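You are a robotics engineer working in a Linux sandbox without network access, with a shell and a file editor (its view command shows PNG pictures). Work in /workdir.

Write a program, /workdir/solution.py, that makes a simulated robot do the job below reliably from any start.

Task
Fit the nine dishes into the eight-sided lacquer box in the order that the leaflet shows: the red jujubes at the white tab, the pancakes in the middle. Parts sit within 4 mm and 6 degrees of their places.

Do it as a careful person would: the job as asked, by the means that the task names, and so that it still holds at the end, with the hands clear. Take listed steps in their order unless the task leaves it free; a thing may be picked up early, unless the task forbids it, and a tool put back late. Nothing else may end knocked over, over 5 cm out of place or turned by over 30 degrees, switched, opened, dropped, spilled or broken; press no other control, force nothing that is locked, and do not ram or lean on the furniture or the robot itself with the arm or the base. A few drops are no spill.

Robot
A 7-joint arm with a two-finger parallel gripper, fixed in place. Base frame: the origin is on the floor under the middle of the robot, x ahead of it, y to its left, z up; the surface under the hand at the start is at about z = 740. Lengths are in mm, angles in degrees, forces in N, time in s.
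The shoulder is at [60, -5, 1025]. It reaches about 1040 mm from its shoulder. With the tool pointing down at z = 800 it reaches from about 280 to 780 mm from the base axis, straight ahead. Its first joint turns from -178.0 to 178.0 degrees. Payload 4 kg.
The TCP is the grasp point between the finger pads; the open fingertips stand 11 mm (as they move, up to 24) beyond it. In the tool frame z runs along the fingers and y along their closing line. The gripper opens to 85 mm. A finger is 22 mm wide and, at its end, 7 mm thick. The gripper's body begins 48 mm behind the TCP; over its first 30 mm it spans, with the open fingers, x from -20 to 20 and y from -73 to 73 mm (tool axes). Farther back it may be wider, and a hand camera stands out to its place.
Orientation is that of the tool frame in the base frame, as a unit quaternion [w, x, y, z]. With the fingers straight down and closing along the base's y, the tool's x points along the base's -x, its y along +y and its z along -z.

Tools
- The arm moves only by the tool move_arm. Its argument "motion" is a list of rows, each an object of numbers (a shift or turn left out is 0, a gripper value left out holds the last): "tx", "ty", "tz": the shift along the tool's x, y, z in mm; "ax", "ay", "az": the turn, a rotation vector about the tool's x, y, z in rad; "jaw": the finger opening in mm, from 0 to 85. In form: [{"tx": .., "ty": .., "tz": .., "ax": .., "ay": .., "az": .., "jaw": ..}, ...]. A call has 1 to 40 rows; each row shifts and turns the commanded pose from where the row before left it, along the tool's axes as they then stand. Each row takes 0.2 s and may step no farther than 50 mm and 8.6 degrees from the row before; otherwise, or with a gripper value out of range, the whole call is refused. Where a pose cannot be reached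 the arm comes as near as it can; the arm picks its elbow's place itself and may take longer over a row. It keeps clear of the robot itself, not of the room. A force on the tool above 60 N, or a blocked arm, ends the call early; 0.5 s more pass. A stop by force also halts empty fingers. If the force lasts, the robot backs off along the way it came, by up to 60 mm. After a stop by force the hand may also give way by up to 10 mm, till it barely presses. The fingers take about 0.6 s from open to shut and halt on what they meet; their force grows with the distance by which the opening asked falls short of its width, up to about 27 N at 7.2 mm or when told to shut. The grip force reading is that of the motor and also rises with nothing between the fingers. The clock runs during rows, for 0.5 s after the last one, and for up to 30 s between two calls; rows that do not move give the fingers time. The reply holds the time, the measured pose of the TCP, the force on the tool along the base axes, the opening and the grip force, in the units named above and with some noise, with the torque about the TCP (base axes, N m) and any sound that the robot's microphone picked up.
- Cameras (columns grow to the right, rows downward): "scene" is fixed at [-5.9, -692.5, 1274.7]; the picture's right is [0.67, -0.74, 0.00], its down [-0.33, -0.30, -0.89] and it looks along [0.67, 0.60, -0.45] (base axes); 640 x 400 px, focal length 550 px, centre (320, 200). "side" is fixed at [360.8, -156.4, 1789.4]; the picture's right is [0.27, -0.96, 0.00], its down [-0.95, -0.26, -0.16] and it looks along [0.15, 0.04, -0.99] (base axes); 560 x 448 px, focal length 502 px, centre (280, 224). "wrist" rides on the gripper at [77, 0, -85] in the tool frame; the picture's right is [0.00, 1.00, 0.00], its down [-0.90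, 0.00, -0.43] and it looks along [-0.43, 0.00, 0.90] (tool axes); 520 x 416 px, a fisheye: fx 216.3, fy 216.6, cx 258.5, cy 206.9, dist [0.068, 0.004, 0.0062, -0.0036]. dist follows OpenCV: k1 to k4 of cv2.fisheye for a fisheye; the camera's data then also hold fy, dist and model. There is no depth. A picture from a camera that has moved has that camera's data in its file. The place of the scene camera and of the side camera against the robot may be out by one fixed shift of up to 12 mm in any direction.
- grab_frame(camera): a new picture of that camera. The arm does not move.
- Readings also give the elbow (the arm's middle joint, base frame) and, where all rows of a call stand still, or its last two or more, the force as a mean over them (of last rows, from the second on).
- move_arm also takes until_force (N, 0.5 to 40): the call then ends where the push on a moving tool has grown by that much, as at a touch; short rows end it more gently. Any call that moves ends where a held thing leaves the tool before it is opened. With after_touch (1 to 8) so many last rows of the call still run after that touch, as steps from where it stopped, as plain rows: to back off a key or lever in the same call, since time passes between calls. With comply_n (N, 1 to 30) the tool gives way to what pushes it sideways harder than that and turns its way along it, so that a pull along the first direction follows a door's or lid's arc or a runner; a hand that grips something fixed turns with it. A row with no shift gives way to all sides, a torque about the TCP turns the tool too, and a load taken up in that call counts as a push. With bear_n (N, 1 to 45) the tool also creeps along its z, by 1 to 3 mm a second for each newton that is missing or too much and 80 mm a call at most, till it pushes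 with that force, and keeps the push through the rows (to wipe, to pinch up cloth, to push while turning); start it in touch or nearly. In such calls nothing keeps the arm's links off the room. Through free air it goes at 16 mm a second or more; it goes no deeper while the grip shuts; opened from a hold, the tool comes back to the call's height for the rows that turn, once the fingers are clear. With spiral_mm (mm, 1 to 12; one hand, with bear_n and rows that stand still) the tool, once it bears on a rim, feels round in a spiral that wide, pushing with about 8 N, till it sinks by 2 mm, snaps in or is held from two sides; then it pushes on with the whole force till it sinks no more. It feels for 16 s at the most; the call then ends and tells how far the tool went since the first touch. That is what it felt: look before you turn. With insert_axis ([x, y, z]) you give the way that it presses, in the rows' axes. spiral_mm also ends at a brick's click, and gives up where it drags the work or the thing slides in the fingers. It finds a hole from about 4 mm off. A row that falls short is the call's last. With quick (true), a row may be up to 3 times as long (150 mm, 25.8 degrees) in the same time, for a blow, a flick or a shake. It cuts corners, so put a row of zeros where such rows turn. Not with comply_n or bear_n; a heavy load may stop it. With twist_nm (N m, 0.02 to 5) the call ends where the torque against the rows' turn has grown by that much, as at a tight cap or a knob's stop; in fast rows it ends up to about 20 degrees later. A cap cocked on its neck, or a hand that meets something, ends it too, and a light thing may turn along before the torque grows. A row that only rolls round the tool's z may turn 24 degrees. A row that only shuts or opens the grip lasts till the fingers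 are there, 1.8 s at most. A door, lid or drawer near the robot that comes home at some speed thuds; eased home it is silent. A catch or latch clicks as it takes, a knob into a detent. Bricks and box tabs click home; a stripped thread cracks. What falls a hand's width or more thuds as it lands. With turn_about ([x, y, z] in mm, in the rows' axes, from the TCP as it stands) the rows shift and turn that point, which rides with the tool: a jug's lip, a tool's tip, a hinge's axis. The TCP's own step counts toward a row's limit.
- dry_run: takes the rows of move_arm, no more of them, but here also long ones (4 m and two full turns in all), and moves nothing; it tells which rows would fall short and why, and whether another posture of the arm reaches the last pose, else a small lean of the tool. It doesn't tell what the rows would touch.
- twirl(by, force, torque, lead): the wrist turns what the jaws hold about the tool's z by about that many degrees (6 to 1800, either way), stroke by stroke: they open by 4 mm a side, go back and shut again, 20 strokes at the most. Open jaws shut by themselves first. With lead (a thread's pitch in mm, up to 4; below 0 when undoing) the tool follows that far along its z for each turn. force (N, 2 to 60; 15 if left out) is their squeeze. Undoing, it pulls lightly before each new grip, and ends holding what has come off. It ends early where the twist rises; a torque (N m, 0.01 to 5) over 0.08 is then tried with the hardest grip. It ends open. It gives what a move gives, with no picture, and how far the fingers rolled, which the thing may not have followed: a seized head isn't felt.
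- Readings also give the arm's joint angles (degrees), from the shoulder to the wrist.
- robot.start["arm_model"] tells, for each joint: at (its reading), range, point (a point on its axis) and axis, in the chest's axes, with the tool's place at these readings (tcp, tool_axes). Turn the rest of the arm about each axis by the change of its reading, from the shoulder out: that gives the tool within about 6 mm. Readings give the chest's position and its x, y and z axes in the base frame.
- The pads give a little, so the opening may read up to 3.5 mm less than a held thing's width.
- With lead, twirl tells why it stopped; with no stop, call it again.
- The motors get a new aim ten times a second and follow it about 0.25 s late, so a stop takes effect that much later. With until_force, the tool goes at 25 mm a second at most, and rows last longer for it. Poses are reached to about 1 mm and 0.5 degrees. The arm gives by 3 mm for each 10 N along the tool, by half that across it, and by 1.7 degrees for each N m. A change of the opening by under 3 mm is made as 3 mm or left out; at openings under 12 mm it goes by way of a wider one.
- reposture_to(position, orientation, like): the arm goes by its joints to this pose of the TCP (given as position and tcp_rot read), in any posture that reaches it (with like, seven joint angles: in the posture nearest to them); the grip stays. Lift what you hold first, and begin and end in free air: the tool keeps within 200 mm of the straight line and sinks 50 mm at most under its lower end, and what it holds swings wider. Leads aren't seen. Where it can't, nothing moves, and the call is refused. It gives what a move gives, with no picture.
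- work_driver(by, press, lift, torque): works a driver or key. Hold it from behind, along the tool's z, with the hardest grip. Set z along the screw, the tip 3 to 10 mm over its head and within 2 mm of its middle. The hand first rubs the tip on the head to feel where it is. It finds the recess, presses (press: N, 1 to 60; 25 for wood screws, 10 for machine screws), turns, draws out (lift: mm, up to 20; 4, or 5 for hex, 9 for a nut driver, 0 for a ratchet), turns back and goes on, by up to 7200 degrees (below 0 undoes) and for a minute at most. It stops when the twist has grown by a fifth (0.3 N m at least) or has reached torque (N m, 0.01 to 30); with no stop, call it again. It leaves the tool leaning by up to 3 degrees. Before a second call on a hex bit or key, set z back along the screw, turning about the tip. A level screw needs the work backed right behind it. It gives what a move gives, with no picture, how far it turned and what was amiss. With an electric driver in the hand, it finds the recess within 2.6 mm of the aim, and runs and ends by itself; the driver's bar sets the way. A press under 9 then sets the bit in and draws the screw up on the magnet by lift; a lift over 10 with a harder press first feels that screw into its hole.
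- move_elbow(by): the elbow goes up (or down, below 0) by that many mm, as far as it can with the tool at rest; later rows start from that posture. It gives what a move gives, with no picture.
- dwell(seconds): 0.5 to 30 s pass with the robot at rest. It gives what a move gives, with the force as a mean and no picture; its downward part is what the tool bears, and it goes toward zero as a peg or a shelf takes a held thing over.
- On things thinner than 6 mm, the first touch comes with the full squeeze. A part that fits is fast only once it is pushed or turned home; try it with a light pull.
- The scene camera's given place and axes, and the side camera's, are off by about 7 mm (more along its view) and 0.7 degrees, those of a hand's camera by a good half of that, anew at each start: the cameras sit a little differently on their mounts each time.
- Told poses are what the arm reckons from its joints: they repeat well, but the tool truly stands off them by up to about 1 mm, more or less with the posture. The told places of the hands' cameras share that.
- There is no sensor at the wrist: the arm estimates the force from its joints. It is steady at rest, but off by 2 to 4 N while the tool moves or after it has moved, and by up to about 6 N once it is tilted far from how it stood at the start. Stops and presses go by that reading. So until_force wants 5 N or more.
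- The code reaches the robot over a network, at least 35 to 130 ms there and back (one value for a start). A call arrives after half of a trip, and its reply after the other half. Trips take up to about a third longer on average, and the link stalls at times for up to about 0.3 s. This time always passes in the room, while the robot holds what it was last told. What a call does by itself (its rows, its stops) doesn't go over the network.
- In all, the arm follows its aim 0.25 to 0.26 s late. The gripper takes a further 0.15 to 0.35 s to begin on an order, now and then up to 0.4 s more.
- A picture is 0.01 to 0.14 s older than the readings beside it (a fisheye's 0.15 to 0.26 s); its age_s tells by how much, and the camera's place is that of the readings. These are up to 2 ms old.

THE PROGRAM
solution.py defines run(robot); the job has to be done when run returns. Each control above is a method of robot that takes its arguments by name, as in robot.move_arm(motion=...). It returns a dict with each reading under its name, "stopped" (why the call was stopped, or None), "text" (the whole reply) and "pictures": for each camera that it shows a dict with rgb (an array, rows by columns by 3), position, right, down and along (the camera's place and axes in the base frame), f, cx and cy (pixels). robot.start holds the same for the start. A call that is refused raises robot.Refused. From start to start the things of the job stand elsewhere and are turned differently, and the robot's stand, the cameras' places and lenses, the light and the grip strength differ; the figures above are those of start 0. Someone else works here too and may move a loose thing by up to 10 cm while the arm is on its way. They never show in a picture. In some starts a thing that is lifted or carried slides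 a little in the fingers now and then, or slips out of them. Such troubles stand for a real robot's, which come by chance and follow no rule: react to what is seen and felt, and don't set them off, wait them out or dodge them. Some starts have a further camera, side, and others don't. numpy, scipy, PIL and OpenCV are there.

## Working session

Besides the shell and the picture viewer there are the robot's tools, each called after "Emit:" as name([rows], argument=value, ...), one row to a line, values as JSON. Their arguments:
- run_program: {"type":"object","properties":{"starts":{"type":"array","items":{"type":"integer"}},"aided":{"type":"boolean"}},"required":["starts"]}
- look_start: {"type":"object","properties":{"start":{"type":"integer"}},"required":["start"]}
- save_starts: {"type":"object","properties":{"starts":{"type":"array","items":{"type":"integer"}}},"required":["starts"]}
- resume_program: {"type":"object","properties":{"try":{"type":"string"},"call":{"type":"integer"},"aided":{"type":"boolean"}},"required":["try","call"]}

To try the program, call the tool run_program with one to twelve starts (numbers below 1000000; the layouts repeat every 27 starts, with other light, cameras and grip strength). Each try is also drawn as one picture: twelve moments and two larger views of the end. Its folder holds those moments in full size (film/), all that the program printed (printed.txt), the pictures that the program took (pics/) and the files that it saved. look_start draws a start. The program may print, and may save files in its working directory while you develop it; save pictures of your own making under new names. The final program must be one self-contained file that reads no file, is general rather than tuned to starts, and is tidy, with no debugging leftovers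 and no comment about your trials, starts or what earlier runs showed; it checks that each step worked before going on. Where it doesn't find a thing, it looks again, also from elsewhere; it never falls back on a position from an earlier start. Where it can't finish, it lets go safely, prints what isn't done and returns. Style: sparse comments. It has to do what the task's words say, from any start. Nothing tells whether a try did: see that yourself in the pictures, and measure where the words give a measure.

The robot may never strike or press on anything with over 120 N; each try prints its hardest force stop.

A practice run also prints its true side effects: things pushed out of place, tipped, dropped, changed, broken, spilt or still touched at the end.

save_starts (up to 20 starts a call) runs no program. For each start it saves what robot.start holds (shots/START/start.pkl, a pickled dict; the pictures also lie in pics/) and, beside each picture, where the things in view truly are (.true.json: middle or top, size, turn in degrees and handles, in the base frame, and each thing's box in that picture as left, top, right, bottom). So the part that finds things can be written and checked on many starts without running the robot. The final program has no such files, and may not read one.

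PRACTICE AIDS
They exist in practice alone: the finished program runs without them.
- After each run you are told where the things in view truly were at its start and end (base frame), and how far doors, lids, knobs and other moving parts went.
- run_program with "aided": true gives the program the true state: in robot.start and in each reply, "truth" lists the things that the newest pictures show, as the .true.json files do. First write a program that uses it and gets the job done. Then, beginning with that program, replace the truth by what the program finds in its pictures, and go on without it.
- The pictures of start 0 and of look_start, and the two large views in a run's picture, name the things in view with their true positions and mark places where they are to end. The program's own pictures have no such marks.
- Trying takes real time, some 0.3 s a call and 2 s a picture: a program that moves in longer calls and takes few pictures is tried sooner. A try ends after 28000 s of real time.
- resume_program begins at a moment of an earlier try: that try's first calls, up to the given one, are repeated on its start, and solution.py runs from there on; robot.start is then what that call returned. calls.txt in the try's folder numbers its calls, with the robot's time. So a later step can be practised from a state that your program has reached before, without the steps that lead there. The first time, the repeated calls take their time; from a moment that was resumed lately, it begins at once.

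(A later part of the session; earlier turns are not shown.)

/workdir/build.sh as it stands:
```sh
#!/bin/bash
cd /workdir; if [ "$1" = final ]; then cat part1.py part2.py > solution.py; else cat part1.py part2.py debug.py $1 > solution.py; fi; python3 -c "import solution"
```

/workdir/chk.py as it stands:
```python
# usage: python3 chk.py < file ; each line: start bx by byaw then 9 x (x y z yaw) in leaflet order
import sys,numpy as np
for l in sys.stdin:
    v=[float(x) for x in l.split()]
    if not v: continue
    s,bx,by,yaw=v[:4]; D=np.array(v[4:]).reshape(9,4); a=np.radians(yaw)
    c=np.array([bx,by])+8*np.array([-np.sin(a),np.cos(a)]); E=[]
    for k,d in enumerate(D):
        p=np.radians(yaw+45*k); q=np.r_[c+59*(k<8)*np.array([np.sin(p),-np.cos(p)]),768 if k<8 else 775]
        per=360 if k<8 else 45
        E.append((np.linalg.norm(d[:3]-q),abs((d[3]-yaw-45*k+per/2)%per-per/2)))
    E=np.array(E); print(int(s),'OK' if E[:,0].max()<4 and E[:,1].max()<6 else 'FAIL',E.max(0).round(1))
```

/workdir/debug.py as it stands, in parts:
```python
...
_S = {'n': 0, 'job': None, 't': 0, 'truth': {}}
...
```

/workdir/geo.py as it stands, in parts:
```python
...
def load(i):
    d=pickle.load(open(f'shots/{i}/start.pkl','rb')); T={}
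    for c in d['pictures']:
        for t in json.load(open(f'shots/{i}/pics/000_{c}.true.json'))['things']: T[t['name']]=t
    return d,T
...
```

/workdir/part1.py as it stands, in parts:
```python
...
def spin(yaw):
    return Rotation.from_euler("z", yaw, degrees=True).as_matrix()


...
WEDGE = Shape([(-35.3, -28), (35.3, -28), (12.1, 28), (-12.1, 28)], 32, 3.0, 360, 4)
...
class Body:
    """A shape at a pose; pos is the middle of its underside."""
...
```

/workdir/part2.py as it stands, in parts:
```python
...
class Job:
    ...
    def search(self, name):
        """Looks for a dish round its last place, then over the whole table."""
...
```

Emit:
run_program(starts=[216,217,218,219,220,221,222,223,224,225,226,227])

```text
start 216: the program ran to its end; ended at 405 s after 263 calls; force stops 0; side effects: none; picture: runs/034_start216/film.png
truly, at the start (base frame, mm): eight-sided lacquer box middle [630.0, -43.0, 753.0], turned -90.0 degrees; jujube dish middle [690.0, -238.0, 760.0], turned -169.0 degrees; chestnut dish middle [672.0, 139.0, 760.0], turned -128.0 degrees; sesame sweet dish middle [536.0, 146.0, 760.0], turned -13.0 degrees; pine nut dish middle [530.0, -242.0, 760.0], turned 71.0 degrees; ginkgo nut dish middle [709.0, 231.0, 760.0], turned -92.0 degrees; persimmon dish middle [534.0, -411.0, 760.0], turned -99.0 degrees; walnut dish middle [668.0, -421.0, 760.0], turned -142.0 degrees; rice puff dish middle [542.0, 262.0, 760.0], turned 77.0 degrees; pancake dish middle [612.0, -325.0, 767.0], turned -79.0 degrees; cream feast tray middle [607.0, 200.0, 746.0], turned -93.0 degrees
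truly, at the end (base frame, mm): eight-sided lacquer box middle [630.0, -43.0, 753.0], turned -90.0 degrees; jujube dish middle [579.0, -43.0, 768.0], turned -90.0 degrees; chestnut dish middle [596.0, -85.0, 768.0], turned -45.0 degrees; sesame sweet dish middle [639.0, -102.0, 768.0], turned 0.0 degrees; pine nut dish middle [680.0, -86.0, 768.0], turned 45.0 degrees; ginkgo nut dish middle [698.0, -44.0, 768.0], turned 90.0 degrees; persimmon dish middle [681.0, -2.0, 768.0], turned 135.0 degrees; walnut dish middle [639.0, 16.0, 768.0], turned 180.0 degrees; rice puff dish middle [596.0, -2.0, 768.0], turned -135.0 degrees; pancake dish middle [639.0, -44.0, 775.0], turned -45.0 degrees; cream feast tray middle [607.0, 200.0, 746.0], turned -93.0 degrees; platter leaflet middle [872.0, -50.0, 873.0], turned -89.0 degrees; grey feast tray middle [612.0, -325.0, 746.0], turned -89.0 degrees
pine nut: it has been moved
All nine dishes are in the box.

start 217: the program ran to its end; ended at 377 s after 262 calls; force stops 0; side effects: none; picture: runs/034_start217/film.png
truly, at the start (base frame, mm): eight-sided lacquer box middle [626.0, 118.0, 753.0], turned -89.0 degrees; jujube dish middle [660.0, -66.0, 760.0], turned -167.0 degrees; chestnut dish middle [668.0, 297.0, 760.0], turned -125.0 degrees; sesame sweet dish middle [532.0, 297.0, 760.0], turned -10.0 degrees; pine nut dish middle [501.0, -76.0, 760.0], turned 73.0 degrees; ginkgo nut dish middle [685.0, 429.0, 760.0], turned 6.0 degrees; persimmon dish middle [511.0, -245.0, 760.0], turned -97.0 degrees; walnut dish middle [677.0, -264.0, 760.0], turned -101.0 degrees; rice puff dish middle [532.0, 413.0, 760.0], turned 80.0 degrees; pancake dish middle [586.0, -156.0, 767.0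], turned -77.0 degrees; grey feast tray middle [586.0, -156.0, 746.0], turned -87.0 degrees
truly, at the end (base frame, mm): eight-sided lacquer box middle [625.0, 116.0, 753.0], turned -89.0 degrees; jujube dish middle [574.0, 115.0, 768.0], turned -89.0 degrees; chestnut dish middle [592.0, 73.0, 768.0], turned -44.0 degrees; sesame sweet dish middle [634.0, 57.0, 768.0], turned 1.0 degrees; pine nut dish middle [676.0, 76.0, 768.0], turned 47.0 degrees; ginkgo nut dish middle [692.0, 118.0, 768.0], turned 91.0 degrees; persimmon dish middle [675.0, 159.0, 768.0], turned 136.0 degrees; walnut dish middle [633.0, 176.0, 768.0], turned -179.0 degrees; rice puff dish middle [591.0, 158.0, 768.0], turned -133.0 degrees; pancake dish middle [633.0, 117.0, 775.0], turned -44.0 degrees; cream feast tray middle [600.0, 355.0, 746.0], turned -90.0 degrees; platter leaflet middle [874.0, 80.0, 873.0], turned -89.0 degrees; grey feast tray middle [586.0, -156.0, 746.0], turned -87.0 degrees
sesame sweet: it has been moved
All nine dishes are in the box.

start 218: the program ran to its end; ended at 647 s after 424 calls; force stops 0; side effects: none; picture: runs/034_start218/film.png
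truly, at the start (base frame, mm): eight-sided lacquer box middle [448.0, -510.0, 753.0], turned -140.0 degrees; jujube dish middle [333.0, -708.0, 760.0], turned 135.0 degrees; chestnut dish middle [621.0, -410.0, 760.0], turned -168.0 degrees; sesame sweet dish middle [523.0, -316.0, 760.0], turned -53.0 degrees; pine nut dish middle [241.0, -578.0, 760.0], turned 15.0 degrees; ginkgo nut dish middle [740.0, -343.0, 760.0], turned 168.0 degrees; persimmon dish middle [102.0, -676.0, 760.0], turned -155.0 degrees; walnut dish middle [194.0, -807.0, 760.0], turned -130.0 degrees; rice puff dish middle [603.0, -232.0, 760.0], turned 37.0 degrees; pancake dish middle [217.0, -692.0, 767.0], turned -135.0 degrees; cream feast tray middle [612.0, -321.0, 746.0], turned -133.0 degrees
truly, at the end (base frame, mm): eight-sided lacquer box middle [448.0, -510.0, 753.0], turned -140.0 degrees; jujube dish middle [414.0, -471.0, 768.0], turned -140.0 degrees; chestnut dish middle [394.0, -511.0, 768.0], turned -95.0 degrees; sesame sweet dish middle [407.0, -554.0, 768.0], turned -50.0 degrees; pine nut dish middle [447.0, -575.0, 768.0], turned -5.0 degrees; ginkgo nut dish middle [491.0, -561.0, 768.0], turned 40.0 degrees; persimmon dish middle [512.0, -521.0, 768.0], turned 85.0 degrees; walnut dish middle [97.0, -511.0, 756.0], turned -136.0 degrees; rice puff dish middle [603.0, -232.0, 760.0], turned 37.0 degrees; pancake dish middle [217.0, -692.0, 767.0], turned -135.0 degrees; grey feast tray middle [217.0, -692.0, 746.0], turned -145.0 degrees
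ginkgo nut: it slipped out
walnut: it slipped out
Stopped: the walnut dish would not go in
Not in the box: walnut, rice puff, pancake

start 219: the program ran to its end; ended at 360 s after 245 calls; force stops 0; side effects: none; picture: runs/034_start219/film.png
truly, at the start (base frame, mm): eight-sided lacquer box middle [629.0, 113.0, 753.0], turned -88.0 degrees; jujube dish middle [681.0, -64.0, 760.0], turned -168.0 degrees; chestnut dish middle [668.0, 297.0, 760.0], turned -125.0 degrees; sesame sweet dish middle [532.0, 297.0, 760.0], turned -10.0 degrees; pine nut dish middle [521.0, -70.0, 760.0], turned 72.0 degrees; ginkgo nut dish middle [683.0, 417.0, 760.0], turned -150.0 degrees; persimmon dish middle [528.0, -240.0, 760.0], turned -98.0 degrees; walnut dish middle [714.0, -258.0, 760.0], turned -107.0 degrees; rice puff dish middle [532.0, 413.0, 760.0], turned 80.0 degrees; pancake dish middle [605.0, -152.0, 767.0], turned -78.0 degrees; grey feast tray middle [605.0, -152.0, 746.0], turned -88.0 degrees
truly, at the end (base frame, mm): eight-sided lacquer box middle [629.0, 113.0, 753.0], turned -88.0 degrees; jujube dish middle [578.0, 113.0, 768.0], turned -88.0 degrees; chestnut dish middle [597.0, 71.0, 768.0], turned -43.0 degrees; sesame sweet dish middle [639.0, 55.0, 768.0], turned 1.0 degrees; pine nut dish middle [680.0, 73.0, 768.0], turned 47.0 degrees; ginkgo nut dish middle [697.0, 116.0, 768.0], turned 92.0 degrees; persimmon dish middle [678.0, 157.0, 768.0], turned 137.0 degrees; walnut dish middle [637.0, 173.0, 768.0], turned -178.0 degrees; rice puff dish middle [595.0, 155.0, 768.0], turned -133.0 degrees; pancake dish middle [638.0, 114.0, 775.0], turned -43.0 degrees; cream feast tray middle [600.0, 355.0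, 746.0], turned -90.0 degrees; platter leaflet middle [871.0, 78.0, 873.0], turned -91.0 degrees; grey feast tray middle [605.0, -152.0, 746.0], turned -88.0 degrees
All nine dishes are in the box.

start 220: the program ran to its end; ended at 424 s after 278 calls; force stops 0; side effects: none; picture: runs/034_start220/film.png
truly, at the start (base frame, mm): eight-sided lacquer box middle [518.0, -441.0, 753.0], turned -143.0 degrees; jujube dish middle [390.0, -604.0, 760.0], turned 155.0 degrees; chestnut dish middle [682.0, -333.0, 760.0], turned -170.0 degrees; sesame sweet dish middle [586.0, -237.0, 760.0], turned -55.0 degrees; pine nut dish middle [258.0, -512.0, 760.0], turned 35.0 degrees; ginkgo nut dish middle [768.0, -280.0, 760.0], turned -38.0 degrees; persimmon dish middle [161.0, -652.0, 760.0], turned -135.0 degrees; walnut dish middle [329.0, -709.0, 760.0], turned -127.0 degrees; rice puff dish middle [668.0, -155.0, 760.0], turned 35.0 degrees; pancake dish middle [275.0, -628.0, 767.0], turned -115.0 degrees; grey feast tray middle [275.0, -628.0, 746.0], turned -125.0 degrees
truly, at the end (base frame, mm): eight-sided lacquer box middle [518.0, -441.0, 753.0], turned -143.0 degrees; jujube dish middle [488.0, -400.0, 768.0], turned -143.0 degrees; chestnut dish middle [464.0, -439.0, 768.0], turned -98.0 degrees; sesame sweet dish middle [476.0, -483.0, 768.0], turned -54.0 degrees; pine nut dish middle [514.0, -506.0, 768.0], turned -8.0 degrees; ginkgo nut dish middle [558.0, -495.0, 768.0], turned 36.0 degrees; persimmon dish middle [581.0, -456.0, 768.0], turned 81.0 degrees; walnut dish middle [570.0, -411.0, 768.0], turned 127.0 degrees; rice puff dish middle [532.0, -388.0, 768.0], turned 172.0 degrees; pancake dish middle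 [523.0, -447.0, 775.0], turned -98.0 degrees; cream feast tray middle [675.0, -244.0, 746.0], turned -135.0 degrees; platter leaflet middle [693.0, -608.0, 873.0], turned -135.0 degrees; grey feast tray middle [275.0, -628.0, 746.0], turned -125.0 degrees
All nine dishes are in the box.

start 221: the program ran to its end; ended at 349 s after 241 calls; force stops 0; side effects: none; picture: runs/034_start221/film.png
truly, at the start (base frame, mm): eight-sided lacquer box middle [467.0, -472.0, 753.0], turned -135.0 degrees; jujube dish middle [372.0, -653.0, 760.0], turned 142.0 degrees; chestnut dish middle [647.0, -368.0, 760.0], turned -170.0 degrees; sesame sweet dish middle [551.0, -272.0, 760.0], turned -55.0 degrees; pine nut dish middle [264.0, -535.0, 760.0], turned 22.0 degrees; ginkgo nut dish middle [731.0, -306.0, 760.0], turned 98.0 degrees; persimmon dish middle [138.0, -650.0, 760.0], turned -148.0 degrees; walnut dish middle [224.0, -747.0, 760.0], turned 31.0 degrees; rice puff dish middle [633.0, -190.0, 760.0], turned 35.0 degrees; pancake dish middle [255.0, -652.0, 767.0], turned -128.0 degrees; cream feast tray middle [640.0, -279.0, 746.0], turned -135.0 degrees
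truly, at the end (base frame, mm): eight-sided lacquer box middle [467.0, -472.0, 753.0], turned -134.0 degrees; jujube dish middle [431.0, -436.0, 768.0], turned -134.0 degrees; chestnut dish middle [413.0, -478.0, 768.0], turned -89.0 degrees; sesame sweet dish middle [432.0, -519.0, 768.0], turned -45.0 degrees; pine nut dish middle [473.0, -536.0, 768.0], turned 0.0 degrees; ginkgo nut dish middle [516.0, -518.0, 768.0], turned 46.0 degrees; persimmon dish middle [532.0, -477.0, 768.0], turned 90.0 degrees; walnut dish middle [514.0, -435.0, 768.0], turned 135.0 degrees; rice puff dish middle [472.0, -418.0, 768.0], turned -179.0 degrees; pancake dish middle [473.0, -478.0, 775.0], turned -90.0 degrees; cream feast tray middle [640.0, -279.0, 746.0], turned -135.0 degrees; platter leaflet middle [645.0, -641.0, 873.0], turned -134.0 degrees; grey feast tray middle [255.0, -652.0, 746.0], turned -138.0 degrees
All nine dishes are in the box.

start 222: the program ran to its end; ended at 322 s after 225 calls; force stops 0; side effects: none; picture: runs/034_start222/film.png
truly, at the start (base frame, mm): eight-sided lacquer box middle [644.0, 49.0, 753.0], turned -95.0 degrees; jujube dish middle [651.0, -145.0, 760.0], turned -161.0 degrees; chestnut dish middle [668.0, 247.0, 760.0], turned -125.0 degrees; sesame sweet dish middle [532.0, 247.0, 760.0], turned -10.0 degrees; pine nut dish middle [493.0, -170.0, 760.0], turned 79.0 degrees; ginkgo nut dish middle [681.0, 382.0, 760.0], turned -12.0 degrees; persimmon dish middle [520.0, -338.0, 760.0], turned -91.0 degrees; walnut dish middle [629.0, -322.0, 760.0], turned 165.0 degrees; rice puff dish middle [532.0, 363.0, 760.0], turned 80.0 degrees; pancake dish middle [585.0, -242.0, 767.0], turned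 -71.0 degrees; cream feast tray middle [600.0, 305.0, 746.0], turned -90.0 degrees
truly, at the end (base frame, mm): eight-sided lacquer box middle [644.0, 49.0, 753.0], turned -95.0 degrees; jujube dish middle [592.0, 53.0, 768.0], turned -95.0 degrees; chestnut dish middle [606.0, 10.0, 768.0], turned -50.0 degrees; sesame sweet dish middle [647.0, -11.0, 768.0], turned -5.0 degrees; pine nut dish middle [689.0, 2.0, 768.0], turned 40.0 degrees; ginkgo nut dish middle [710.0, 43.0, 768.0], turned 85.0 degrees; persimmon dish middle [696.0, 86.0, 768.0], turned 131.0 degrees; walnut dish middle [657.0, 107.0, 768.0], turned 175.0 degrees; rice puff dish middle [613.0, 93.0, 768.0], turned -140.0 degrees; pancake dish middle [652.0, 48.0, 775.0], turned -50.0 degrees; cream feast tray middle [600.0, 305.0, 746.0], turned -90.0 degrees; platter leaflet middle [868.0, 100.0, 873.0], turned -90.0 degrees; grey feast tray middle [585.0, -242.0, 746.0], turned -81.0 degrees
All nine dishes are in the box.

start 223: the program ran to its end; ended at 342 s after 230 calls; force stops 0; side effects: none; picture: runs/034_start223/film.png
truly, at the start (base frame, mm): eight-sided lacquer box middle [517.0, -413.0, 753.0], turned -135.0 degrees; jujube dish middle [421.0, -596.0, 760.0], turned 150.0 degrees; chestnut dish middle [682.0, -333.0, 760.0], turned -170.0 degrees; sesame sweet dish middle [586.0, -237.0, 760.0], turned -55.0 degrees; pine nut dish middle [298.0, -494.0, 760.0], turned 30.0 degrees; ginkgo nut dish middle [757.0, -240.0, 760.0], turned -115.0 degrees; persimmon dish middle [189.0, -625.0, 760.0], turned -140.0 degrees; walnut dish middle [273.0, -707.0, 760.0], turned -118.0 degrees; rice puff dish middle [668.0, -155.0, 760.0], turned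 35.0 degrees; pancake dish middle [305.0, -610.0, 767.0], turned -120.0 degrees; grey feast tray middle [305.0, -610.0, 746.0], turned -130.0 degrees
truly, at the end (base frame, mm): eight-sided lacquer box middle [518.0, -414.0, 753.0], turned -135.0 degrees; jujube dish middle [481.0, -378.0, 768.0], turned -136.0 degrees; chestnut dish middle [464.0, -419.0, 768.0], turned -90.0 degrees; sesame sweet dish middle [482.0, -462.0, 768.0], turned -45.0 degrees; pine nut dish middle [523.0, -479.0, 768.0], turned 0.0 degrees; ginkgo nut dish middle [565.0, -462.0, 768.0], turned 45.0 degrees; persimmon dish middle [583.0, -420.0, 768.0], turned 90.0 degrees; walnut dish middle [565.0, -377.0, 768.0], turned 135.0 degrees; rice puff dish middle [523.0, -360.0, 768.0], turned 180.0 degrees; pancake dish middle [524.0, -420.0, 775.0], turned -90.0 degrees; cream feast tray middle [675.0, -244.0, 746.0], turned -135.0 degrees; platter leaflet middle [718.0, -584.0, 873.0], turned -136.0 degrees; grey feast tray middle [305.0, -610.0, 746.0], turned -130.0 degrees
All nine dishes are in the box.

start 224: the program ran to its end; ended at 354 s after 228 calls; force stops 0; side effects: none; picture: runs/034_start224/film.png
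truly, at the start (base frame, mm): eight-sided lacquer box middle [630.0, 27.0, 753.0], turned -92.0 degrees; jujube dish middle [661.0, -161.0, 760.0], turned -168.0 degrees; chestnut dish middle [675.0, 242.0, 760.0], turned -128.0 degrees; sesame sweet dish middle [539.0, 249.0, 760.0], turned -13.0 degrees; pine nut dish middle [501.0, -165.0, 760.0], turned 72.0 degrees; ginkgo nut dish middle [681.0, 357.0, 760.0], turned -73.0 degrees; persimmon dish middle [506.0, -335.0, 760.0], turned -98.0 degrees; walnut dish middle [666.0, -331.0, 760.0], turned -73.0 degrees; rice puff dish middle [545.0, 365.0, 760.0], turned 77.0 degrees; pancake dish middle [584.0, -248.0, 767.0], turned -78.0 degrees; cream feast tray middle [610.0, 303.0, 746.0], turned -93.0 degrees
truly, at the end (base frame, mm): eight-sided lacquer box middle [630.0, 27.0, 753.0], turned -92.0 degrees; jujube dish middle [579.0, 28.0, 768.0], turned -92.0 degrees; chestnut dish middle [596.0, -15.0, 768.0], turned -47.0 degrees; sesame sweet dish middle [637.0, -33.0, 768.0], turned -1.0 degrees; pine nut dish middle [679.0, -17.0, 768.0], turned 43.0 degrees; ginkgo nut dish middle [698.0, 24.0, 768.0], turned 88.0 degrees; persimmon dish middle [682.0, 66.0, 768.0], turned 133.0 degrees; walnut dish middle [641.0, 85.0, 768.0], turned 178.0 degrees; rice puff dish middle [598.0, 69.0, 768.0], turned -137.0 degrees; pancake dish middle [638.0, 26.0, 775.0], turned -46.0 degrees; cream feast tray middle [610.0, 303.0, 746.0], turned -93.0 degrees; platter leaflet middle [873.0, 119.0, 873.0], turned -89.0 degrees; grey feast tray middle [584.0, -248.0, 746.0], turned -88.0 degrees
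All nine dishes are in the box.

start 225: the program ran to its end; ended at 324 s after 227 calls; force stops 0; side effects: none; picture: runs/034_start225/film.png
truly, at the start (base frame, mm): eight-sided lacquer box middle [596.0, 73.0, 753.0], turned -90.0 degrees; jujube dish middle [656.0, -120.0, 760.0], turned -169.0 degrees; chestnut dish middle [668.0, 247.0, 760.0], turned -125.0 degrees; sesame sweet dish middle [532.0, 247.0, 760.0], turned -10.0 degrees; pine nut dish middle [496.0, -123.0, 760.0], turned 71.0 degrees; ginkgo nut dish middle [701.0, 363.0, 760.0], turned -94.0 degrees; persimmon dish middle [500.0, -293.0, 760.0], turned -99.0 degrees; walnut dish middle [674.0, -316.0, 760.0], turned -131.0 degrees; rice puff dish middle [532.0, 363.0, 760.0], turned 80.0 degrees; pancake dish middle [578.0, -207.0, 767.0], turned -79.0 degrees; cream feast tray middle [600.0, 305.0, 746.0], turned -90.0 degrees
truly, at the end (base frame, mm): eight-sided lacquer box middle [598.0, 72.0, 753.0], turned -90.0 degrees; jujube dish middle [547.0, 73.0, 768.0], turned -90.0 degrees; chestnut dish middle [564.0, 30.0, 768.0], turned -45.0 degrees; sesame sweet dish middle [606.0, 13.0, 768.0], turned 0.0 degrees; pine nut dish middle [648.0, 31.0, 768.0], turned 45.0 degrees; ginkgo nut dish middle [664.0, 73.0, 768.0], turned 90.0 degrees; persimmon dish middle [647.0, 115.0, 768.0], turned 135.0 degrees; walnut dish middle [606.0, 132.0, 768.0], turned -180.0 degrees; rice puff dish middle [564.0, 115.0, 768.0], turned -135.0 degrees; pancake dish middle [606.0, 73.0, 775.0], turned -45.0 degrees; cream feast tray middle [600.0, 305.0, 746.0], turned -90.0 degrees; platter leaflet middle [869.0, 1.0, 873.0], turned -90.0 degrees; grey feast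 tray middle [578.0, -207.0, 746.0], turned -89.0 degrees
All nine dishes are in the box.

start 226: the program ran to its end; ended at 367 s after 247 calls; force stops 0; side effects: none; picture: runs/034_start226/film.png
truly, at the start (base frame, mm): eight-sided lacquer box middle [611.0, 6.0, 753.0], turned -91.0 degrees; jujube dish middle [671.0, -180.0, 760.0], turned -169.0 degrees; chestnut dish middle [668.0, 193.0, 760.0], turned -130.0 degrees; sesame sweet dish middle [532.0, 203.0, 760.0], turned -15.0 degrees; pine nut dish middle [511.0, -181.0, 760.0], turned 71.0 degrees; ginkgo nut dish middle [691.0, 316.0, 760.0], turned -107.0 degrees; persimmon dish middle [513.0, -351.0, 760.0], turned -99.0 degrees; walnut dish middle [687.0, -330.0, 760.0], turned 91.0 degrees; rice puff dish middle [541.0, 319.0, 760.0], turned 75.0 degrees; pancake dish middle [592.0, -265.0, 767.0], turned -79.0 degrees; cream feast tray middle [605.0, 256.0, 746.0], turned -95.0 degrees
truly, at the end (base frame, mm): eight-sided lacquer box middle [610.0, 6.0, 753.0], turned -91.0 degrees; jujube dish middle [559.0, 6.0, 768.0], turned -91.0 degrees; chestnut dish middle [576.0, -36.0, 768.0], turned -46.0 degrees; sesame sweet dish middle [617.0, -54.0, 768.0], turned -1.0 degrees; pine nut dish middle [659.0, -38.0, 768.0], turned 44.0 degrees; ginkgo nut dish middle [678.0, 4.0, 768.0], turned 89.0 degrees; persimmon dish middle [662.0, 46.0, 768.0], turned 134.0 degrees; walnut dish middle [621.0, 65.0, 768.0], turned 179.0 degrees; rice puff dish middle [578.0, 49.0, 768.0], turned -136.0 degrees; pancake dish middle [619.0, 5.0, 775.0], turned -47.0 degrees; cream feast tray middle [605.0, 256.0, 746.0], turned -95.0 degrees; platter leaflet middle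 [871.0, 16.0, 873.0], turned -91.0 degrees; grey feast tray middle [592.0, -265.0, 746.0], turned -89.0 degrees
jujube: it has been moved
All nine dishes are in the box.

start 227: the program ran to its end; ended at 344 s after 229 calls; force stops 0; side effects: none; picture: runs/034_start227/film.png
truly, at the start (base frame, mm): eight-sided lacquer box middle [603.0, 57.0, 753.0], turned -81.0 degrees; jujube dish middle [694.0, -154.0, 760.0], turned -172.0 degrees; chestnut dish middle [669.0, 252.0, 760.0], turned -126.0 degrees; sesame sweet dish middle [533.0, 255.0, 760.0], turned -11.0 degrees; pine nut dish middle [534.0, -148.0, 760.0], turned 68.0 degrees; ginkgo nut dish middle [672.0, 368.0, 760.0], turned -71.0 degrees; persimmon dish middle [528.0, -318.0, 760.0], turned -102.0 degrees; walnut dish middle [688.0, -323.0, 760.0], turned -77.0 degrees; rice puff dish middle [536.0, 371.0, 760.0], turned 79.0 degrees; pancake dish middle [610.0, -255.0, 767.0], turned 178.0 degrees; grey feast tray middle [611.0, -236.0, 746.0], turned -92.0 degrees; platter leaflet middle [870.0, 60.0, 873.0], turned -90.0 degrees; cream feast tray middle [602.0, 311.0, 746.0], turned -91.0 degrees
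truly, at the end (base frame, mm): eight-sided lacquer box middle [603.0, 57.0, 753.0], turned -81.0 degrees; jujube dish middle [553.0, 49.0, 768.0], turned -81.0 degrees; chestnut dish middle [576.0, 10.0, 768.0], turned -36.0 degrees; sesame sweet dish middle [620.0, 0.0, 768.0], turned 9.0 degrees; pine nut dish middle [659.0, 23.0, 768.0], turned 54.0 degrees; ginkgo nut dish middle [670.0, 67.0, 768.0], turned 99.0 degrees; persimmon dish middle [647.0, 105.0, 768.0], turned 144.0 degrees; walnut dish middle [603.0, 117.0, 768.0], turned -171.0 degrees; rice puff dish middle [563.0, 94.0, 768.0], turned -126.0 degrees; pancake dish middle [611.0, 59.0, 775.0], turned -171.0 degrees; cream feast tray middle [602.0, 311.0, 746.0], turned -91.0 degrees; platter leaflet middle [870.0, 60.0, 873.0], turned -90.0 degrees; grey feast tray middle [611.0, -236.0, 746.0], turned -92.0 degrees
All nine dishes are in the box.
```

```bash
cd /workdir && python3 chk.py <<'EOF'
216 630 -43 -90 579 -43 768 -90 596 -85 768 -45 639 -102 768 0 680 -86 768 45 698 -44 768 90 681 -2 768 135 639 16 768 180 596 -2 768 -135 639 -44 775 -45
217 625 116 -89 574 115 768 -89 592 73 768 -44 634 57 768 1 676 76 768 47 692 118 768 91 675 159 768 136 633 176 768 -179 591 158 768 -133 633 117 775 -44
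219 629 113 -88 578 113 768 -88 597 71 768 -43 639 55 768 1 680 73 768 47 697 116 768 92 678 157 768 137 637 173 768 -178 595 155 768 -133 638 114 775 -43
220 518 -441 -143 488 -400 768 -143 464 -439 768 -98 476 -483 768 -54 514 -506 768 -8 558 -495 768 36 581 -456 768 81 570 -411 768 127 532 -388 768 172 523 -447 775 -98
221 467 -472 -134 431 -436 768 -134 413 -478 768 -89 432 -519 768 -45 473 -536 768 0 516 -518 768 46 532 -477 768 90 514 -435 768 135 472 -418 768 -179 473 -478 775 -90
222 644 49 -95 592 53 768 -95 606 10 768 -50 647 -11 768 -5 689 2 768 40 710 43 768 85 696 86 768 131 657 107 768 175 613 93 768 -140 652 48 775 -50
223 518 -414 -135 481 -378 768 -136 464 -419 768 -90 482 -462 768 -45 523 -479 768 0 565 -462 768 45 583 -420 768 90 565 -377 768 135 523 -360 768 180 524 -420 775 -90
224 630 27 -92 579 28 768 -92 596 -15 768 -47 637 -33 768 -1 679 -17 768 43 698 24 768 88 682 66 768 133 641 85 768 178 598 69 768 -137 638 26 775 -46
225 598 72 -90 547 73 768 -90 564 30 768 -45 606 13 768 0 648 31 768 45 664 73 768 90 647 115 768 135 606 132 768 -180 564 115 768 -135 606 73 775 -45
226 610 6 -91 559 6 768 -91 576 -36 768 -46 617 -54 768 -1 659 -38 768 44 678 4 768 89 662 46 768 134 621 65 768 179 578 49 768 -136 619 5 775 -47
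227 603 57 -81 553 49 768 -81 576 10 768 -36 620 0 768 9 659 23 768 54 670 67 768 99 647 105 768 144 603 117 768 -171 563 94 768 -126 611 59 775 -171
EOF
./build.sh
```

```text
216 OK [1.5 0. ]
217 OK [1.3 1. ]
219 OK [2.2 1. ]
220 OK [1.4 1. ]
221 OK [1. 1.]
222 OK [1.4 1. ]
223 OK [1. 1.]
224 OK [1.9 1. ]
225 OK [1.5 0. ]
226 OK [2. 1.]
227 OK [1.7 0. ]
```

Emit:
run_program(starts=[218], aided=true)

```text
start 218: the program ran to its end; ended at 431 s after 286 calls; force stops 0; side effects: none; picture: runs/035_start218/film.png
truly, at the start (base frame, mm): eight-sided lacquer box middle [448.0, -510.0, 753.0], turned -140.0 degrees; jujube dish middle [333.0, -708.0, 760.0], turned 135.0 degrees; chestnut dish middle [621.0, -410.0, 760.0], turned -168.0 degrees; sesame sweet dish middle [523.0, -316.0, 760.0], turned -53.0 degrees; pine nut dish middle [241.0, -578.0, 760.0], turned 15.0 degrees; ginkgo nut dish middle [740.0, -343.0, 760.0], turned 168.0 degrees; persimmon dish middle [102.0, -676.0, 760.0], turned -155.0 degrees; walnut dish middle [194.0, -807.0, 760.0], turned -130.0 degrees; rice puff dish middle [603.0, -232.0, 760.0], turned 37.0 degrees; pancake dish middle [217.0, -692.0, 767.0], turned -135.0 degrees; cream feast tray middle [612.0, -321.0, 746.0], turned -133.0 degrees
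truly, at the end (base frame, mm): eight-sided lacquer box middle [448.0, -511.0, 753.0], turned -140.0 degrees; jujube dish middle [416.0, -471.0, 768.0], turned -140.0 degrees; chestnut dish middle [394.0, -511.0, 768.0], turned -95.0 degrees; sesame sweet dish middle [408.0, -555.0, 768.0], turned -50.0 degrees; pine nut dish middle [449.0, -576.0, 768.0], turned -5.0 degrees; ginkgo nut dish middle [492.0, -562.0, 768.0], turned 41.0 degrees; persimmon dish middle [513.0, -521.0, 768.0], turned 85.0 degrees; walnut dish middle [499.0, -479.0, 768.0], turned 130.0 degrees; rice puff dish middle [459.0, -458.0, 768.0], turned 175.0 degrees; pancake dish middle [453.0, -516.0, 775.0], turned -95.0 degrees; platter leaflet middle [622.0, -678.0, 873.0], turned -135.0 degrees; cream feast tray middle [612.0, -321.0, 746.0], turned -133.0 degrees; grey feast tray middle [217.0, -692.0, 746.0], turned -145.0 degrees
 tilt 0.0
     col [4.23, 0.45, 0.35]
LIES walnut True
INSPECT 9
   mv t428 [ 471.5 -434.9  920.   -46.7    0.1   -0. ] err[ 0.2 -0.1  0.3  0.   0.   0. ] F[-0.4 -3.  -1.3] w85.2 j[ 8 62  4]  
All nine dishes are in the box.
   mv t429 [ 420.6 -473.4  916.   -52.7    0.    -0. ] err[ 0.4 -0.7  0.5  0.2  0.1  0.1] F[ 0.7  0.5 -1. ] w85.2 j[10 63  5]  
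   look 84
   mv t431 [ 421.  -474.1  917.5  -52.5    0.1    0.1] err[ 0.1  0.3 -0.2 -0.   0.   0. ] F[ 1.   0.5 -1.2] w85.2 j[10 63  5]  
RESULT OK [1.7 1.  0. ] [1.2 1.1 0.1 1.  1.  1.7 0.7 0.8 1.1]
END 430.6 84
                                                                                                                                                                                                                                                                                                                                                                                                                                                                                                                                                                                                                                                                                                                                                                                                                                                                                                                                                                                                                                                                                                                                                                                                                                                                                                                                                                                                                                                                                                                                                                                                                                                                                                                                                                                                                                                                                                                                                                                                           .
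```

```bash
cd /workdir && ls runs/034_start218 runs/034_start218/pics | head -20; ls runs/034_start218/pics | wc -l; wc -l runs/034_start218/calls.txt; sed -n 205,275p runs/034_start218/calls.txt | cut -c1-150
```

```text
runs/034_start218:
calls.txt
film
film.png
pics
printed.txt
solution.py

runs/034_start218/pics:
000_scene.json
000_scene.png
000_side.json
000_side.png
000_wrist.json
000_wrist.png
003_wrist.json
003_wrist.png
006_wrist.json
006_wrist.png
008_wrist.json
258
424 runs/034_start218/calls.txt
205 324.4 s move_arm
206 324.5 s grab_frame
207 331.0 s move_arm
208 331.1 s grab_frame
209 332.0 s move_arm
210 334.0 s move_arm
211 335.0 s move_arm
212 336.6 s move_arm
213 337.6 s move_arm
214 339.3 s move_arm
215 340.9 s move_arm
216 342.4 s move_arm
217 343.8 s move_arm
218 343.9 s grab_frame
219 347.3 s move_arm
220 347.4 s grab_frame
221 348.9 s move_arm
222 349.0 s grab_frame
223 350.6 s move_arm
224 350.7 s grab_frame
225 352.5 s move_arm
226 353.7 s move_arm
227 355.5 s move_arm
228 357.3 s move_arm
229 357.4 s grab_frame
230 361.4 s move_arm
231 365.3 s move_arm
232 366.9 s move_arm
233 368.5 s move_arm
234 370.1 s move_arm
235 376.3 s move_arm
236 376.4 s grab_frame
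237 377.8 s move_arm
238 377.9 s grab_frame
239 379.8 s move_arm
240 379.9 s grab_frame
241 381.7 s move_arm
242 383.8 s move_arm
243 385.4 s move_arm
244 385.5 s grab_frame
245 386.9 s move_arm
246 392.1 s move_arm
247 392.2 s grab_frame
248 393.6 s move_arm
249 393.7 s grab_frame
250 395.4 s move_arm
251 395.4 s grab_frame
252 396.9 s move_arm
253 396.9 s grab_frame
254 411.4 s move_arm
255 411.5 s grab_frame
256 412.9 s move_arm
257 413.0 s grab_frame
258 414.8 s move_arm
259 414.9 s grab_frame
260 416.8 s move_arm
261 418.0 s move_arm
262 419.8 s move_arm
263 421.6 s move_arm
264 421.6 s grab_frame
265 423.2 s move_arm
266 427.2 s move_arm
267 428.9 s move_arm
268 430.5 s move_arm
269 432.1 s move_arm
270 433.4 s move_arm
271 433.6 s grab_frame
272 435.0 s move_arm
273 435.1 s grab_frame
274 436.9 s move_arm
275 437.0 s grab_frame
```

View /workdir/runs/034_start218/film.png

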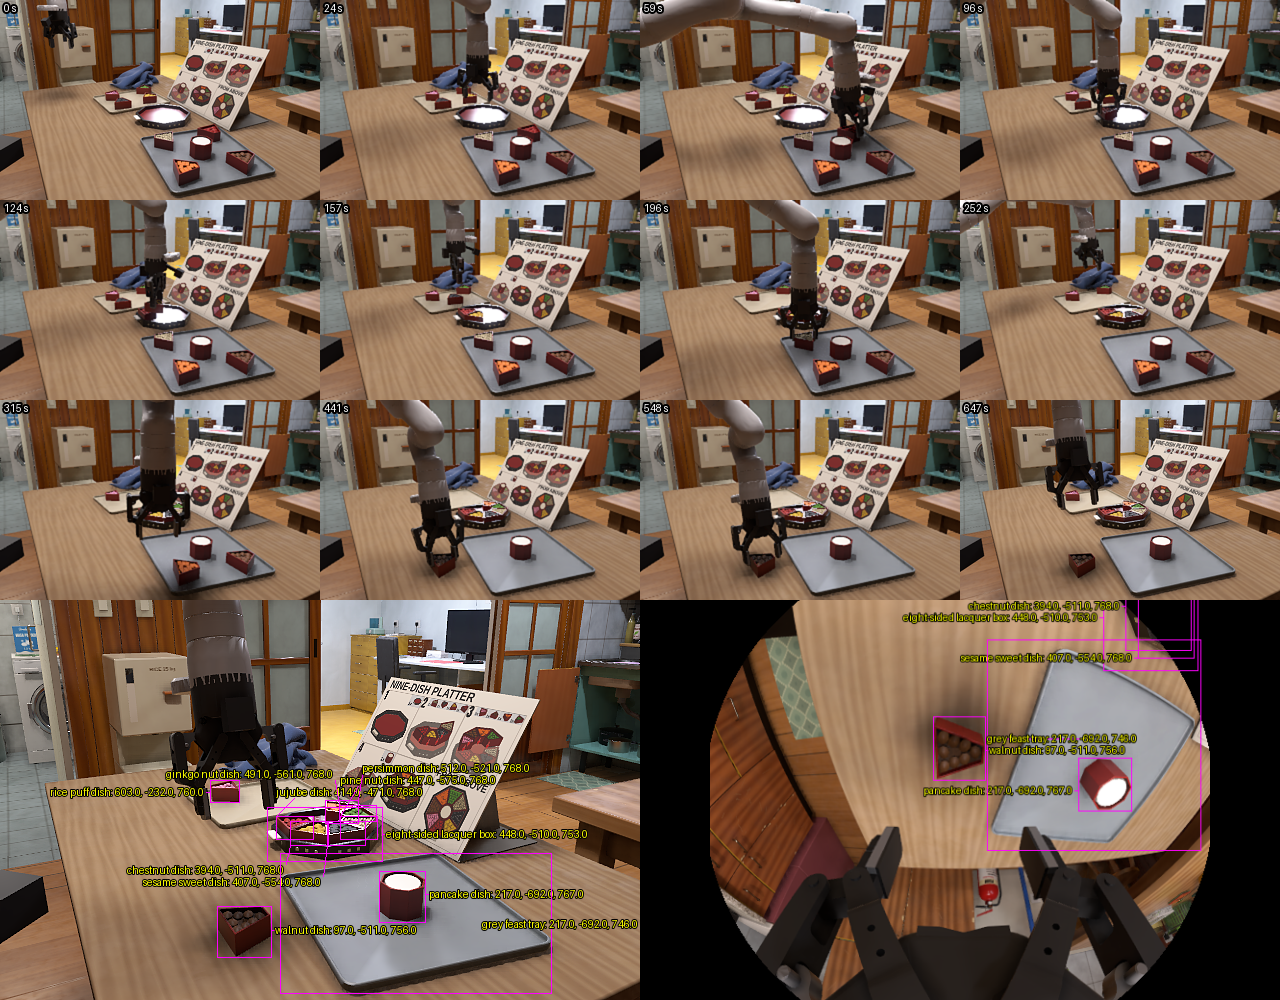

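```bash
cd /workdir && grep -nE "^(SIGHT walnut|CAN walnut)" runs/035_start218/printed.txt; awk '/^   look/{n=$2} /^SIGHT walnut/{print n}' runs/035_start218/printed.txt; python3 - <<'EOF'
import json,glob
for n in (256,258,264,271,273,275):
    for f in glob.glob(f'runs/034_start218/pics/{n-1:03d}_wrist.json')+glob.glob(f'runs/034_start218/pics/{n:03d}_wrist.json'):
        j=json.load(open(f)); print(f[-14:],[round(x) for x in j['position']],[round(x,2) for x in j['right']],[round(x,2) for x in j['along']])
EOF
```

```text
505:SIGHT walnut True [ 194.5 -806.4  745.4] y-129.7 t0.0
517:CAN walnut False
541:SIGHT walnut True [ 155.6 -712.7  744.5] y-144.3 t0.0
553:CAN walnut True
57
65
255_wrist.json [129, -752, 971] [-0.77, 0.63, -0.08] [0.07, -0.05, -1.0]
257_wrist.json [184, -798, 946] [-0.76, 0.64, -0.08] [0.06, -0.05, -1.0]
273_wrist.json [93, -407, 953] [0.77, -0.64, 0.0] [-0.27, -0.33, -0.9]
275_wrist.json [147, -453, 928] [0.77, -0.64, -0.0] [-0.28, -0.33, -0.9]
```

```bash
cd /workdir && python3 mkres.py runs/035_start218 56 none && cat >> res.py <<'EOF'
_prep0 = Job.prepare
def _prep1(self):
    _prep0(self); self.dishes['walnut'] = Body(WEDGE, [97, -511, 742], spin(-136))
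Job.prepare = _prep1
_h = Job.handle
def _handle(self, name):
    _S['k'] = _S.get('k', 0) + 1
    if _S['k'] > 3: raise RuntimeError('enough')
    _h(self, name)
Job.handle = _handle
EOF
./build.sh res.py; sed -n 276,310p runs/034_start218/calls.txt | tr '\n' ';'
```

```text
resume at call 190
276 438.9 s move_arm;277 440.6 s move_arm;278 442.4 s move_arm;279 442.5 s grab_frame;280 444.1 s move_arm;281 448.0 s move_arm;282 449.6 s move_arm;283 451.1 s move_arm;284 452.8 s move_arm;285 454.1 s move_arm;286 454.3 s grab_frame;287 455.7 s move_arm;288 455.8 s grab_frame;289 457.8 s move_arm;290 457.9 s grab_frame;291 459.7 s move_arm;292 461.0 s move_arm;293 463.1 s move_arm;294 464.9 s move_arm;295 465.0 s grab_frame;296 466.6 s move_arm;297 470.4 s move_arm;298 472.0 s move_arm;299 473.6 s move_arm;300 475.1 s move_arm;301 476.6 s move_arm;302 476.6 s grab_frame;303 478.1 s move_arm;304 478.1 s grab_frame;305 480.0 s move_arm;306 480.1 s grab_frame;307 481.9 s move_arm;308 483.1 s move_arm;309 484.7 s move_arm;310 486.5 s move_arm;
```

Emit:
resume_program(try="034_start218", call=273, aided=true)

```text
start 218: the program ran to its end; ended at 535 s after 74 calls; force stops 0; side effects: none; picture: runs/036_start218/film.png
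truly, at the start (base frame, mm): eight-sided lacquer box middle [448.0, -510.0, 753.0], turned -140.0 degrees; jujube dish middle [333.0, -708.0, 760.0], turned 135.0 degrees; chestnut dish middle [621.0, -410.0, 760.0], turned -168.0 degrees; sesame sweet dish middle [523.0, -316.0, 760.0], turned -53.0 degrees; pine nut dish middle [241.0, -578.0, 760.0], turned 15.0 degrees; ginkgo nut dish middle [740.0, -343.0, 760.0], turned 168.0 degrees; persimmon dish middle [102.0, -676.0, 760.0], turned -155.0 degrees; walnut dish middle [194.0, -807.0, 760.0], turned -130.0 degrees; rice puff dish middle [603.0, -232.0, 760.0], turned 37.0 degrees; pancake dish middle [217.0, -692.0, 767.0], turned -135.0 degrees; cream feast tray middle [612.0, -321.0, 746.0], turned -133.0 degrees
truly, at the end (base frame, mm): eight-sided lacquer box middle [448.0, -510.0, 753.0], turned -140.0 degrees; jujube dish middle [414.0, -471.0, 768.0], turned -140.0 degrees; chestnut dish middle [394.0, -511.0, 768.0], turned -95.0 degrees; sesame sweet dish middle [407.0, -554.0, 768.0], turned -50.0 degrees; pine nut dish middle [447.0, -575.0, 768.0], turned -5.0 degrees; ginkgo nut dish middle [491.0, -561.0, 768.0], turned 40.0 degrees; persimmon dish middle [512.0, -521.0, 768.0], turned 85.0 degrees; walnut dish middle [499.0, -479.0, 768.0], turned 130.0 degrees; rice puff dish middle [459.0, -457.0, 768.0], turned 175.0 degrees; pancake dish middle [453.0, -516.0, 775.0], turned -95.0 degrees; platter leaflet middle [622.0, -678.0, 873.0], turned -135.0 degrees; cream feast tray middle [612.0, -321.0, 746.0], turned -133.0 degrees; grey feast tray middle [217.0, -692.0, 746.0], turned -145.0 degrees
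ilt 0.0
     col [4.96, -0.31, 0.92]
LIES ginkgo nut True
INSPECT 9
   mv t532 [ 471.9 -434.9  920.   -46.8    0.1    0.3] err[-0.6 -0.3  0.2  0.  -0.  -0.1] F[ 2.4 -2.1 -2. ] w85.2 j[-9 61 -4]  
All nine dishes are in the box.
   mv t534 [ 420.  -473.   916.   -52.7    0.    -0. ] err[ 0.2  0.1  0.1 -0.2  0.2 -0.1] F[1.3 0.2 0.3] w85.2 j[-8 63 -4]  
   look 21
   mv t535 [ 420.2 -472.9  917.1  -53.     0.2   -0.1] err[ 0.  -0.1 -0.1  0.   0.   0. ] F[ 1.2 -0.4  1.1] w85.2 j[-8 63 -4]  
RESULT OK [1.2 0.  0. ] [1.2 0.4 0.9 1.  0.3 0.3 1.  0.8 0.2]
END 535.0 21
                                                                                                                                                                                                                                                                                                                                                                                                                                                                                                                                                                                                                                                                                                                                                                                                                                                                                                                                                                                                                                                                                                                                                                                                                                                                                                                                                                                                                                                                                                                                                                                                                                                                                                                                                                                                                                                                                                         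                                                                                                  .
```

```bash
cd /workdir && python3 - <<'EOF'
import json,glob,numpy as np
np.set_printoptions(precision=2,suppress=True)
for f in sorted(glob.glob('runs/034_start218/pics/*_wrist.json')):
    n=int(f.split('/')[-1][:3])
    if not 236<n<325: continue
    j=json.load(open(f)); y=np.array(j['right']); d=np.array(j['down']); a=np.array(j['along'])
    z=-0.43*d+0.9*a; x=np.cross(y,z); p=np.array(j['position'])-77*x+85*z
    print(n,p.round(1),'yaw',round(np.degrees(np.arctan2(x[1],x[0]))),'z',z)
EOF
grep -E "^(SIGHT|HOLD|CAN|  plan)" runs/036_start218/printed.txt | head -8
```

```text
240 [ 101.7 -676.4  817.5] yaw 25 z [ 0. -0. -1.]
242 [ 513.5 -522.3  835.6] yaw -95 z [ 0.   -0.02 -1.  ]
253 [ 512.6 -522.   873.9] yaw -95 z [-0. -0. -1.]
255 [ 157.3 -732.2  862.2] yaw -132 z [-0.21 -0.38 -0.9 ]
257 [ 211.5 -778.1  836.9] yaw -132 z [-0.22 -0.37 -0.9 ]
259 [ 203.7 -791.8  805. ] yaw -131 z [-0.22 -0.37 -0.9 ]
265 [ 198.8 -802.5  818. ] yaw -131 z [-0.22 -0.36 -0.9 ]
273 [  44.1 -466.5  868.5] yaw 51 z [ 0. -0. -1.]
275 [  97.7 -511.7  842.8] yaw 50 z [-0.  0. -1.]
277 [  98.  -512.6  804.1] yaw 50 z [ 0. -0. -1.]
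281 [  98.  -512.5  813. ] yaw 50 z [ 0.    0.01 -1.  ]
284 [  45.5 -494.6  900.6] yaw -91 z [-0.  0. -1.]
286 [  50.8 -415.9  899.4] yaw -91 z [-0.  0. -1.]
288 [ 131.1 -409.6  899.9] yaw -80 z [ 0.   -0.01 -1.  ]
291 [ 147.4 -486.5  898.6] yaw -79 z [ 0.  0. -1.]
293 [  71.2 -454.2  863.9] yaw 47 z [-0.19 -0.2  -0.96]
295 [ 122.3 -502.2  838.2] yaw 47 z [-0.19 -0.2  -0.96]
297 [ 114.6 -510.   803.2] yaw 47 z [-0.18 -0.19 -0.96]
303 [ 109.6 -515.   812.3] yaw 47 z [-0.18 -0.19 -0.96]
310 [  60.3 -448.3  865. ] yaw 47 z [-0.17 -0.19 -0.96]
312 [ 111.6 -496.7  839.8] yaw 47 z [-0.18 -0.18 -0.96]
314 [ 105.1 -503.8  803. ] yaw 47 z [-0.18 -0.18 -0.96]
319 [  99.8 -509.   812.8] yaw 46 z [-0.18 -0.19 -0.96]
  plan walnut [  97.  -511.   778.8] [44.  0. -0.] tw 130 open 74
SIGHT walnut True [  96.9 -511.5  740.8] y-133.8 t0.0
  plan walnut [  96.9 -511.5  777.6] [46.2 -0.   0. ] tw 132 open 74
HOLD walnut True [-0.2  0.4 37.5] 0.6 at [  97.1 -511.9  776.8] y-133.7 t0.5
CAN walnut True
HOLD walnut True [ 0.8  0.2 37. ] 0.4 at [ 499.6 -481.3  798.9] y129.9 t0.3
  plan rice puff [ 603.6 -232.   780.3] [-143.6   -0.4   -0.1] tw 121 open 74
SIGHT rice puff True [ 603.1 -232.9  743.6] y36.7 t0.0
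```

```bash
cd /workdir && python3 - <<'EOF'
import re,glob,numpy as np
Z=[];C=[]
for f in sorted(glob.glob('runs/0[23]*/printed.txt')):
    L=open(f).read().split('\n'); plan=None
    for i,l in enumerate(L):
        if l.startswith('  plan'): plan=l
        m=re.match(r'CAN (.*) (True|False)',l)
        if m and L[i-1].startswith('HOLD'):
            h=[float(x) for x in re.search(r'\[(.*?)\]',L[i-1]).group(1).split()]
            a=[float(x) for x in re.findall(r'\[(.*?)\]',plan)[1].split()]; lean=np.hypot(a[1],a[2]); op=int(plan.split()[-1])
            if m.group(1)!='pancake' and lean<3 and op in (74,69,65,62): Z.append(h[2])
            if m.group(2)=='False': C.append((f[5:-12],m.group(1),round(lean),op,h))
print(len(Z),np.percentile(Z,[0,0.5,2,10,50,90,100]))
print(len(C)); [print(c) for c in C if c[2]<9]
EOF
```

```text
688 [34.3    35.0435 35.6    36.4    37.4    38.2    44.9   ]
105
('021_start0', 'chestnut', 0, 83, [11.1, -10.4, 34.7])
('021_start0', 'sesame sweet', 0, 83, [12.8, -10.0, 34.8])
('021_start0', 'pine nut', 0, 83, [-14.3, -10.3, 35.1])
('021_start0', 'ginkgo nut', 0, 83, [-12.9, 10.5, 35.5])
('021_start2', 'chestnut', 0, 83, [11.8, -10.4, 34.6])
('021_start2', 'sesame sweet', 0, 83, [12.0, -10.8, 35.2])
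('021_start2', 'pine nut', 0, 83, [-12.6, -10.8, 35.3])
('024_start114', 'persimmon', 0, 83, [11.6, 10.4, 35.0])
('024_start115', 'chestnut', 0, 83, [13.7, 10.6, 33.8])
('024_start117', 'pine nut', 6, 83, [-2.0, 10.6, 38.2])
('026_start132', 'chestnut', 0, 83, [12.7, 10.6, 32.9])
('026_start133', 'walnut', 0, 45, [-1.3, -16.0, 44.2])
('026_start137', 'chestnut', 0, 83, [13.0, 10.8, 34.8])
('026_start137', 'chestnut', 0, 83, [10.3, -10.9, 44.1])
('028_start133', 'walnut', 1, 50, [0.0, 16.0, 41.2])
('029_start136', 'walnut', 0, 83, [12.3, 10.5, 34.8])
('029_start140', 'rice puff', 0, 50, [0.1, 16.3, 27.8])
('030_start135', 'walnut', 0, 74, [-1.2, 0.4, 37.5])
('030_start136', 'persimmon', 8, 83, [-14.8, 10.0, 45.2])
('030_start136', 'persimmon', 0, 74, [-0.6, 0.5, 36.8])
('030_start136', 'persimmon', 0, 74, [-1.2, 0.4, 37.1])
('030_start136', 'persimmon', 0, 74, [-0.7, 0.4, 37.9])
('030_start136', 'persimmon', 0, 74, [-0.9, 0.2, 37.5])
('030_start136', 'persimmon', 0, 74, [-0.3, 0.2, 37.9])
('030_start136', 'persimmon', 0, 74, [0.1, -0.1, 37.0])
('031_start135', 'persimmon', 0, 74, [-1.7, 0.3, 38.1])
('031_start136', 'persimmon', 0, 74, [-0.9, 0.4, 37.7])
('031_start136', 'walnut', 0, 74, [-1.1, 0.4, 37.9])
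('032_start147', 'pine nut', 0, 83, [-14.2, -10.3, 34.8])
('032_start149', 'jujube', 0, 50, [0.4, -16.0, 25.9])
('032_start149', 'ginkgo nut', 1, 50, [0.9, 16.2, 27.1])
('032_start149', 'ginkgo nut', 1, 50, [-0.5, 15.9, 27.0])
('032_start149', 'ginkgo nut', 1, 50, [0.7, 15.8, 26.3])
('032_start150', 'ginkgo nut', 1, 50, [1.2, -16.5, 42.6])
('032_start151', 'persimmon', 0, 83, [-13.2, -10.2, 36.2])
('032_start151', 'persimmon', 0, 83, [-13.5, -10.3, 35.4])
('033_start149', 'jujube', 0, 50, [-0.3, -16.0, 26.9])
```

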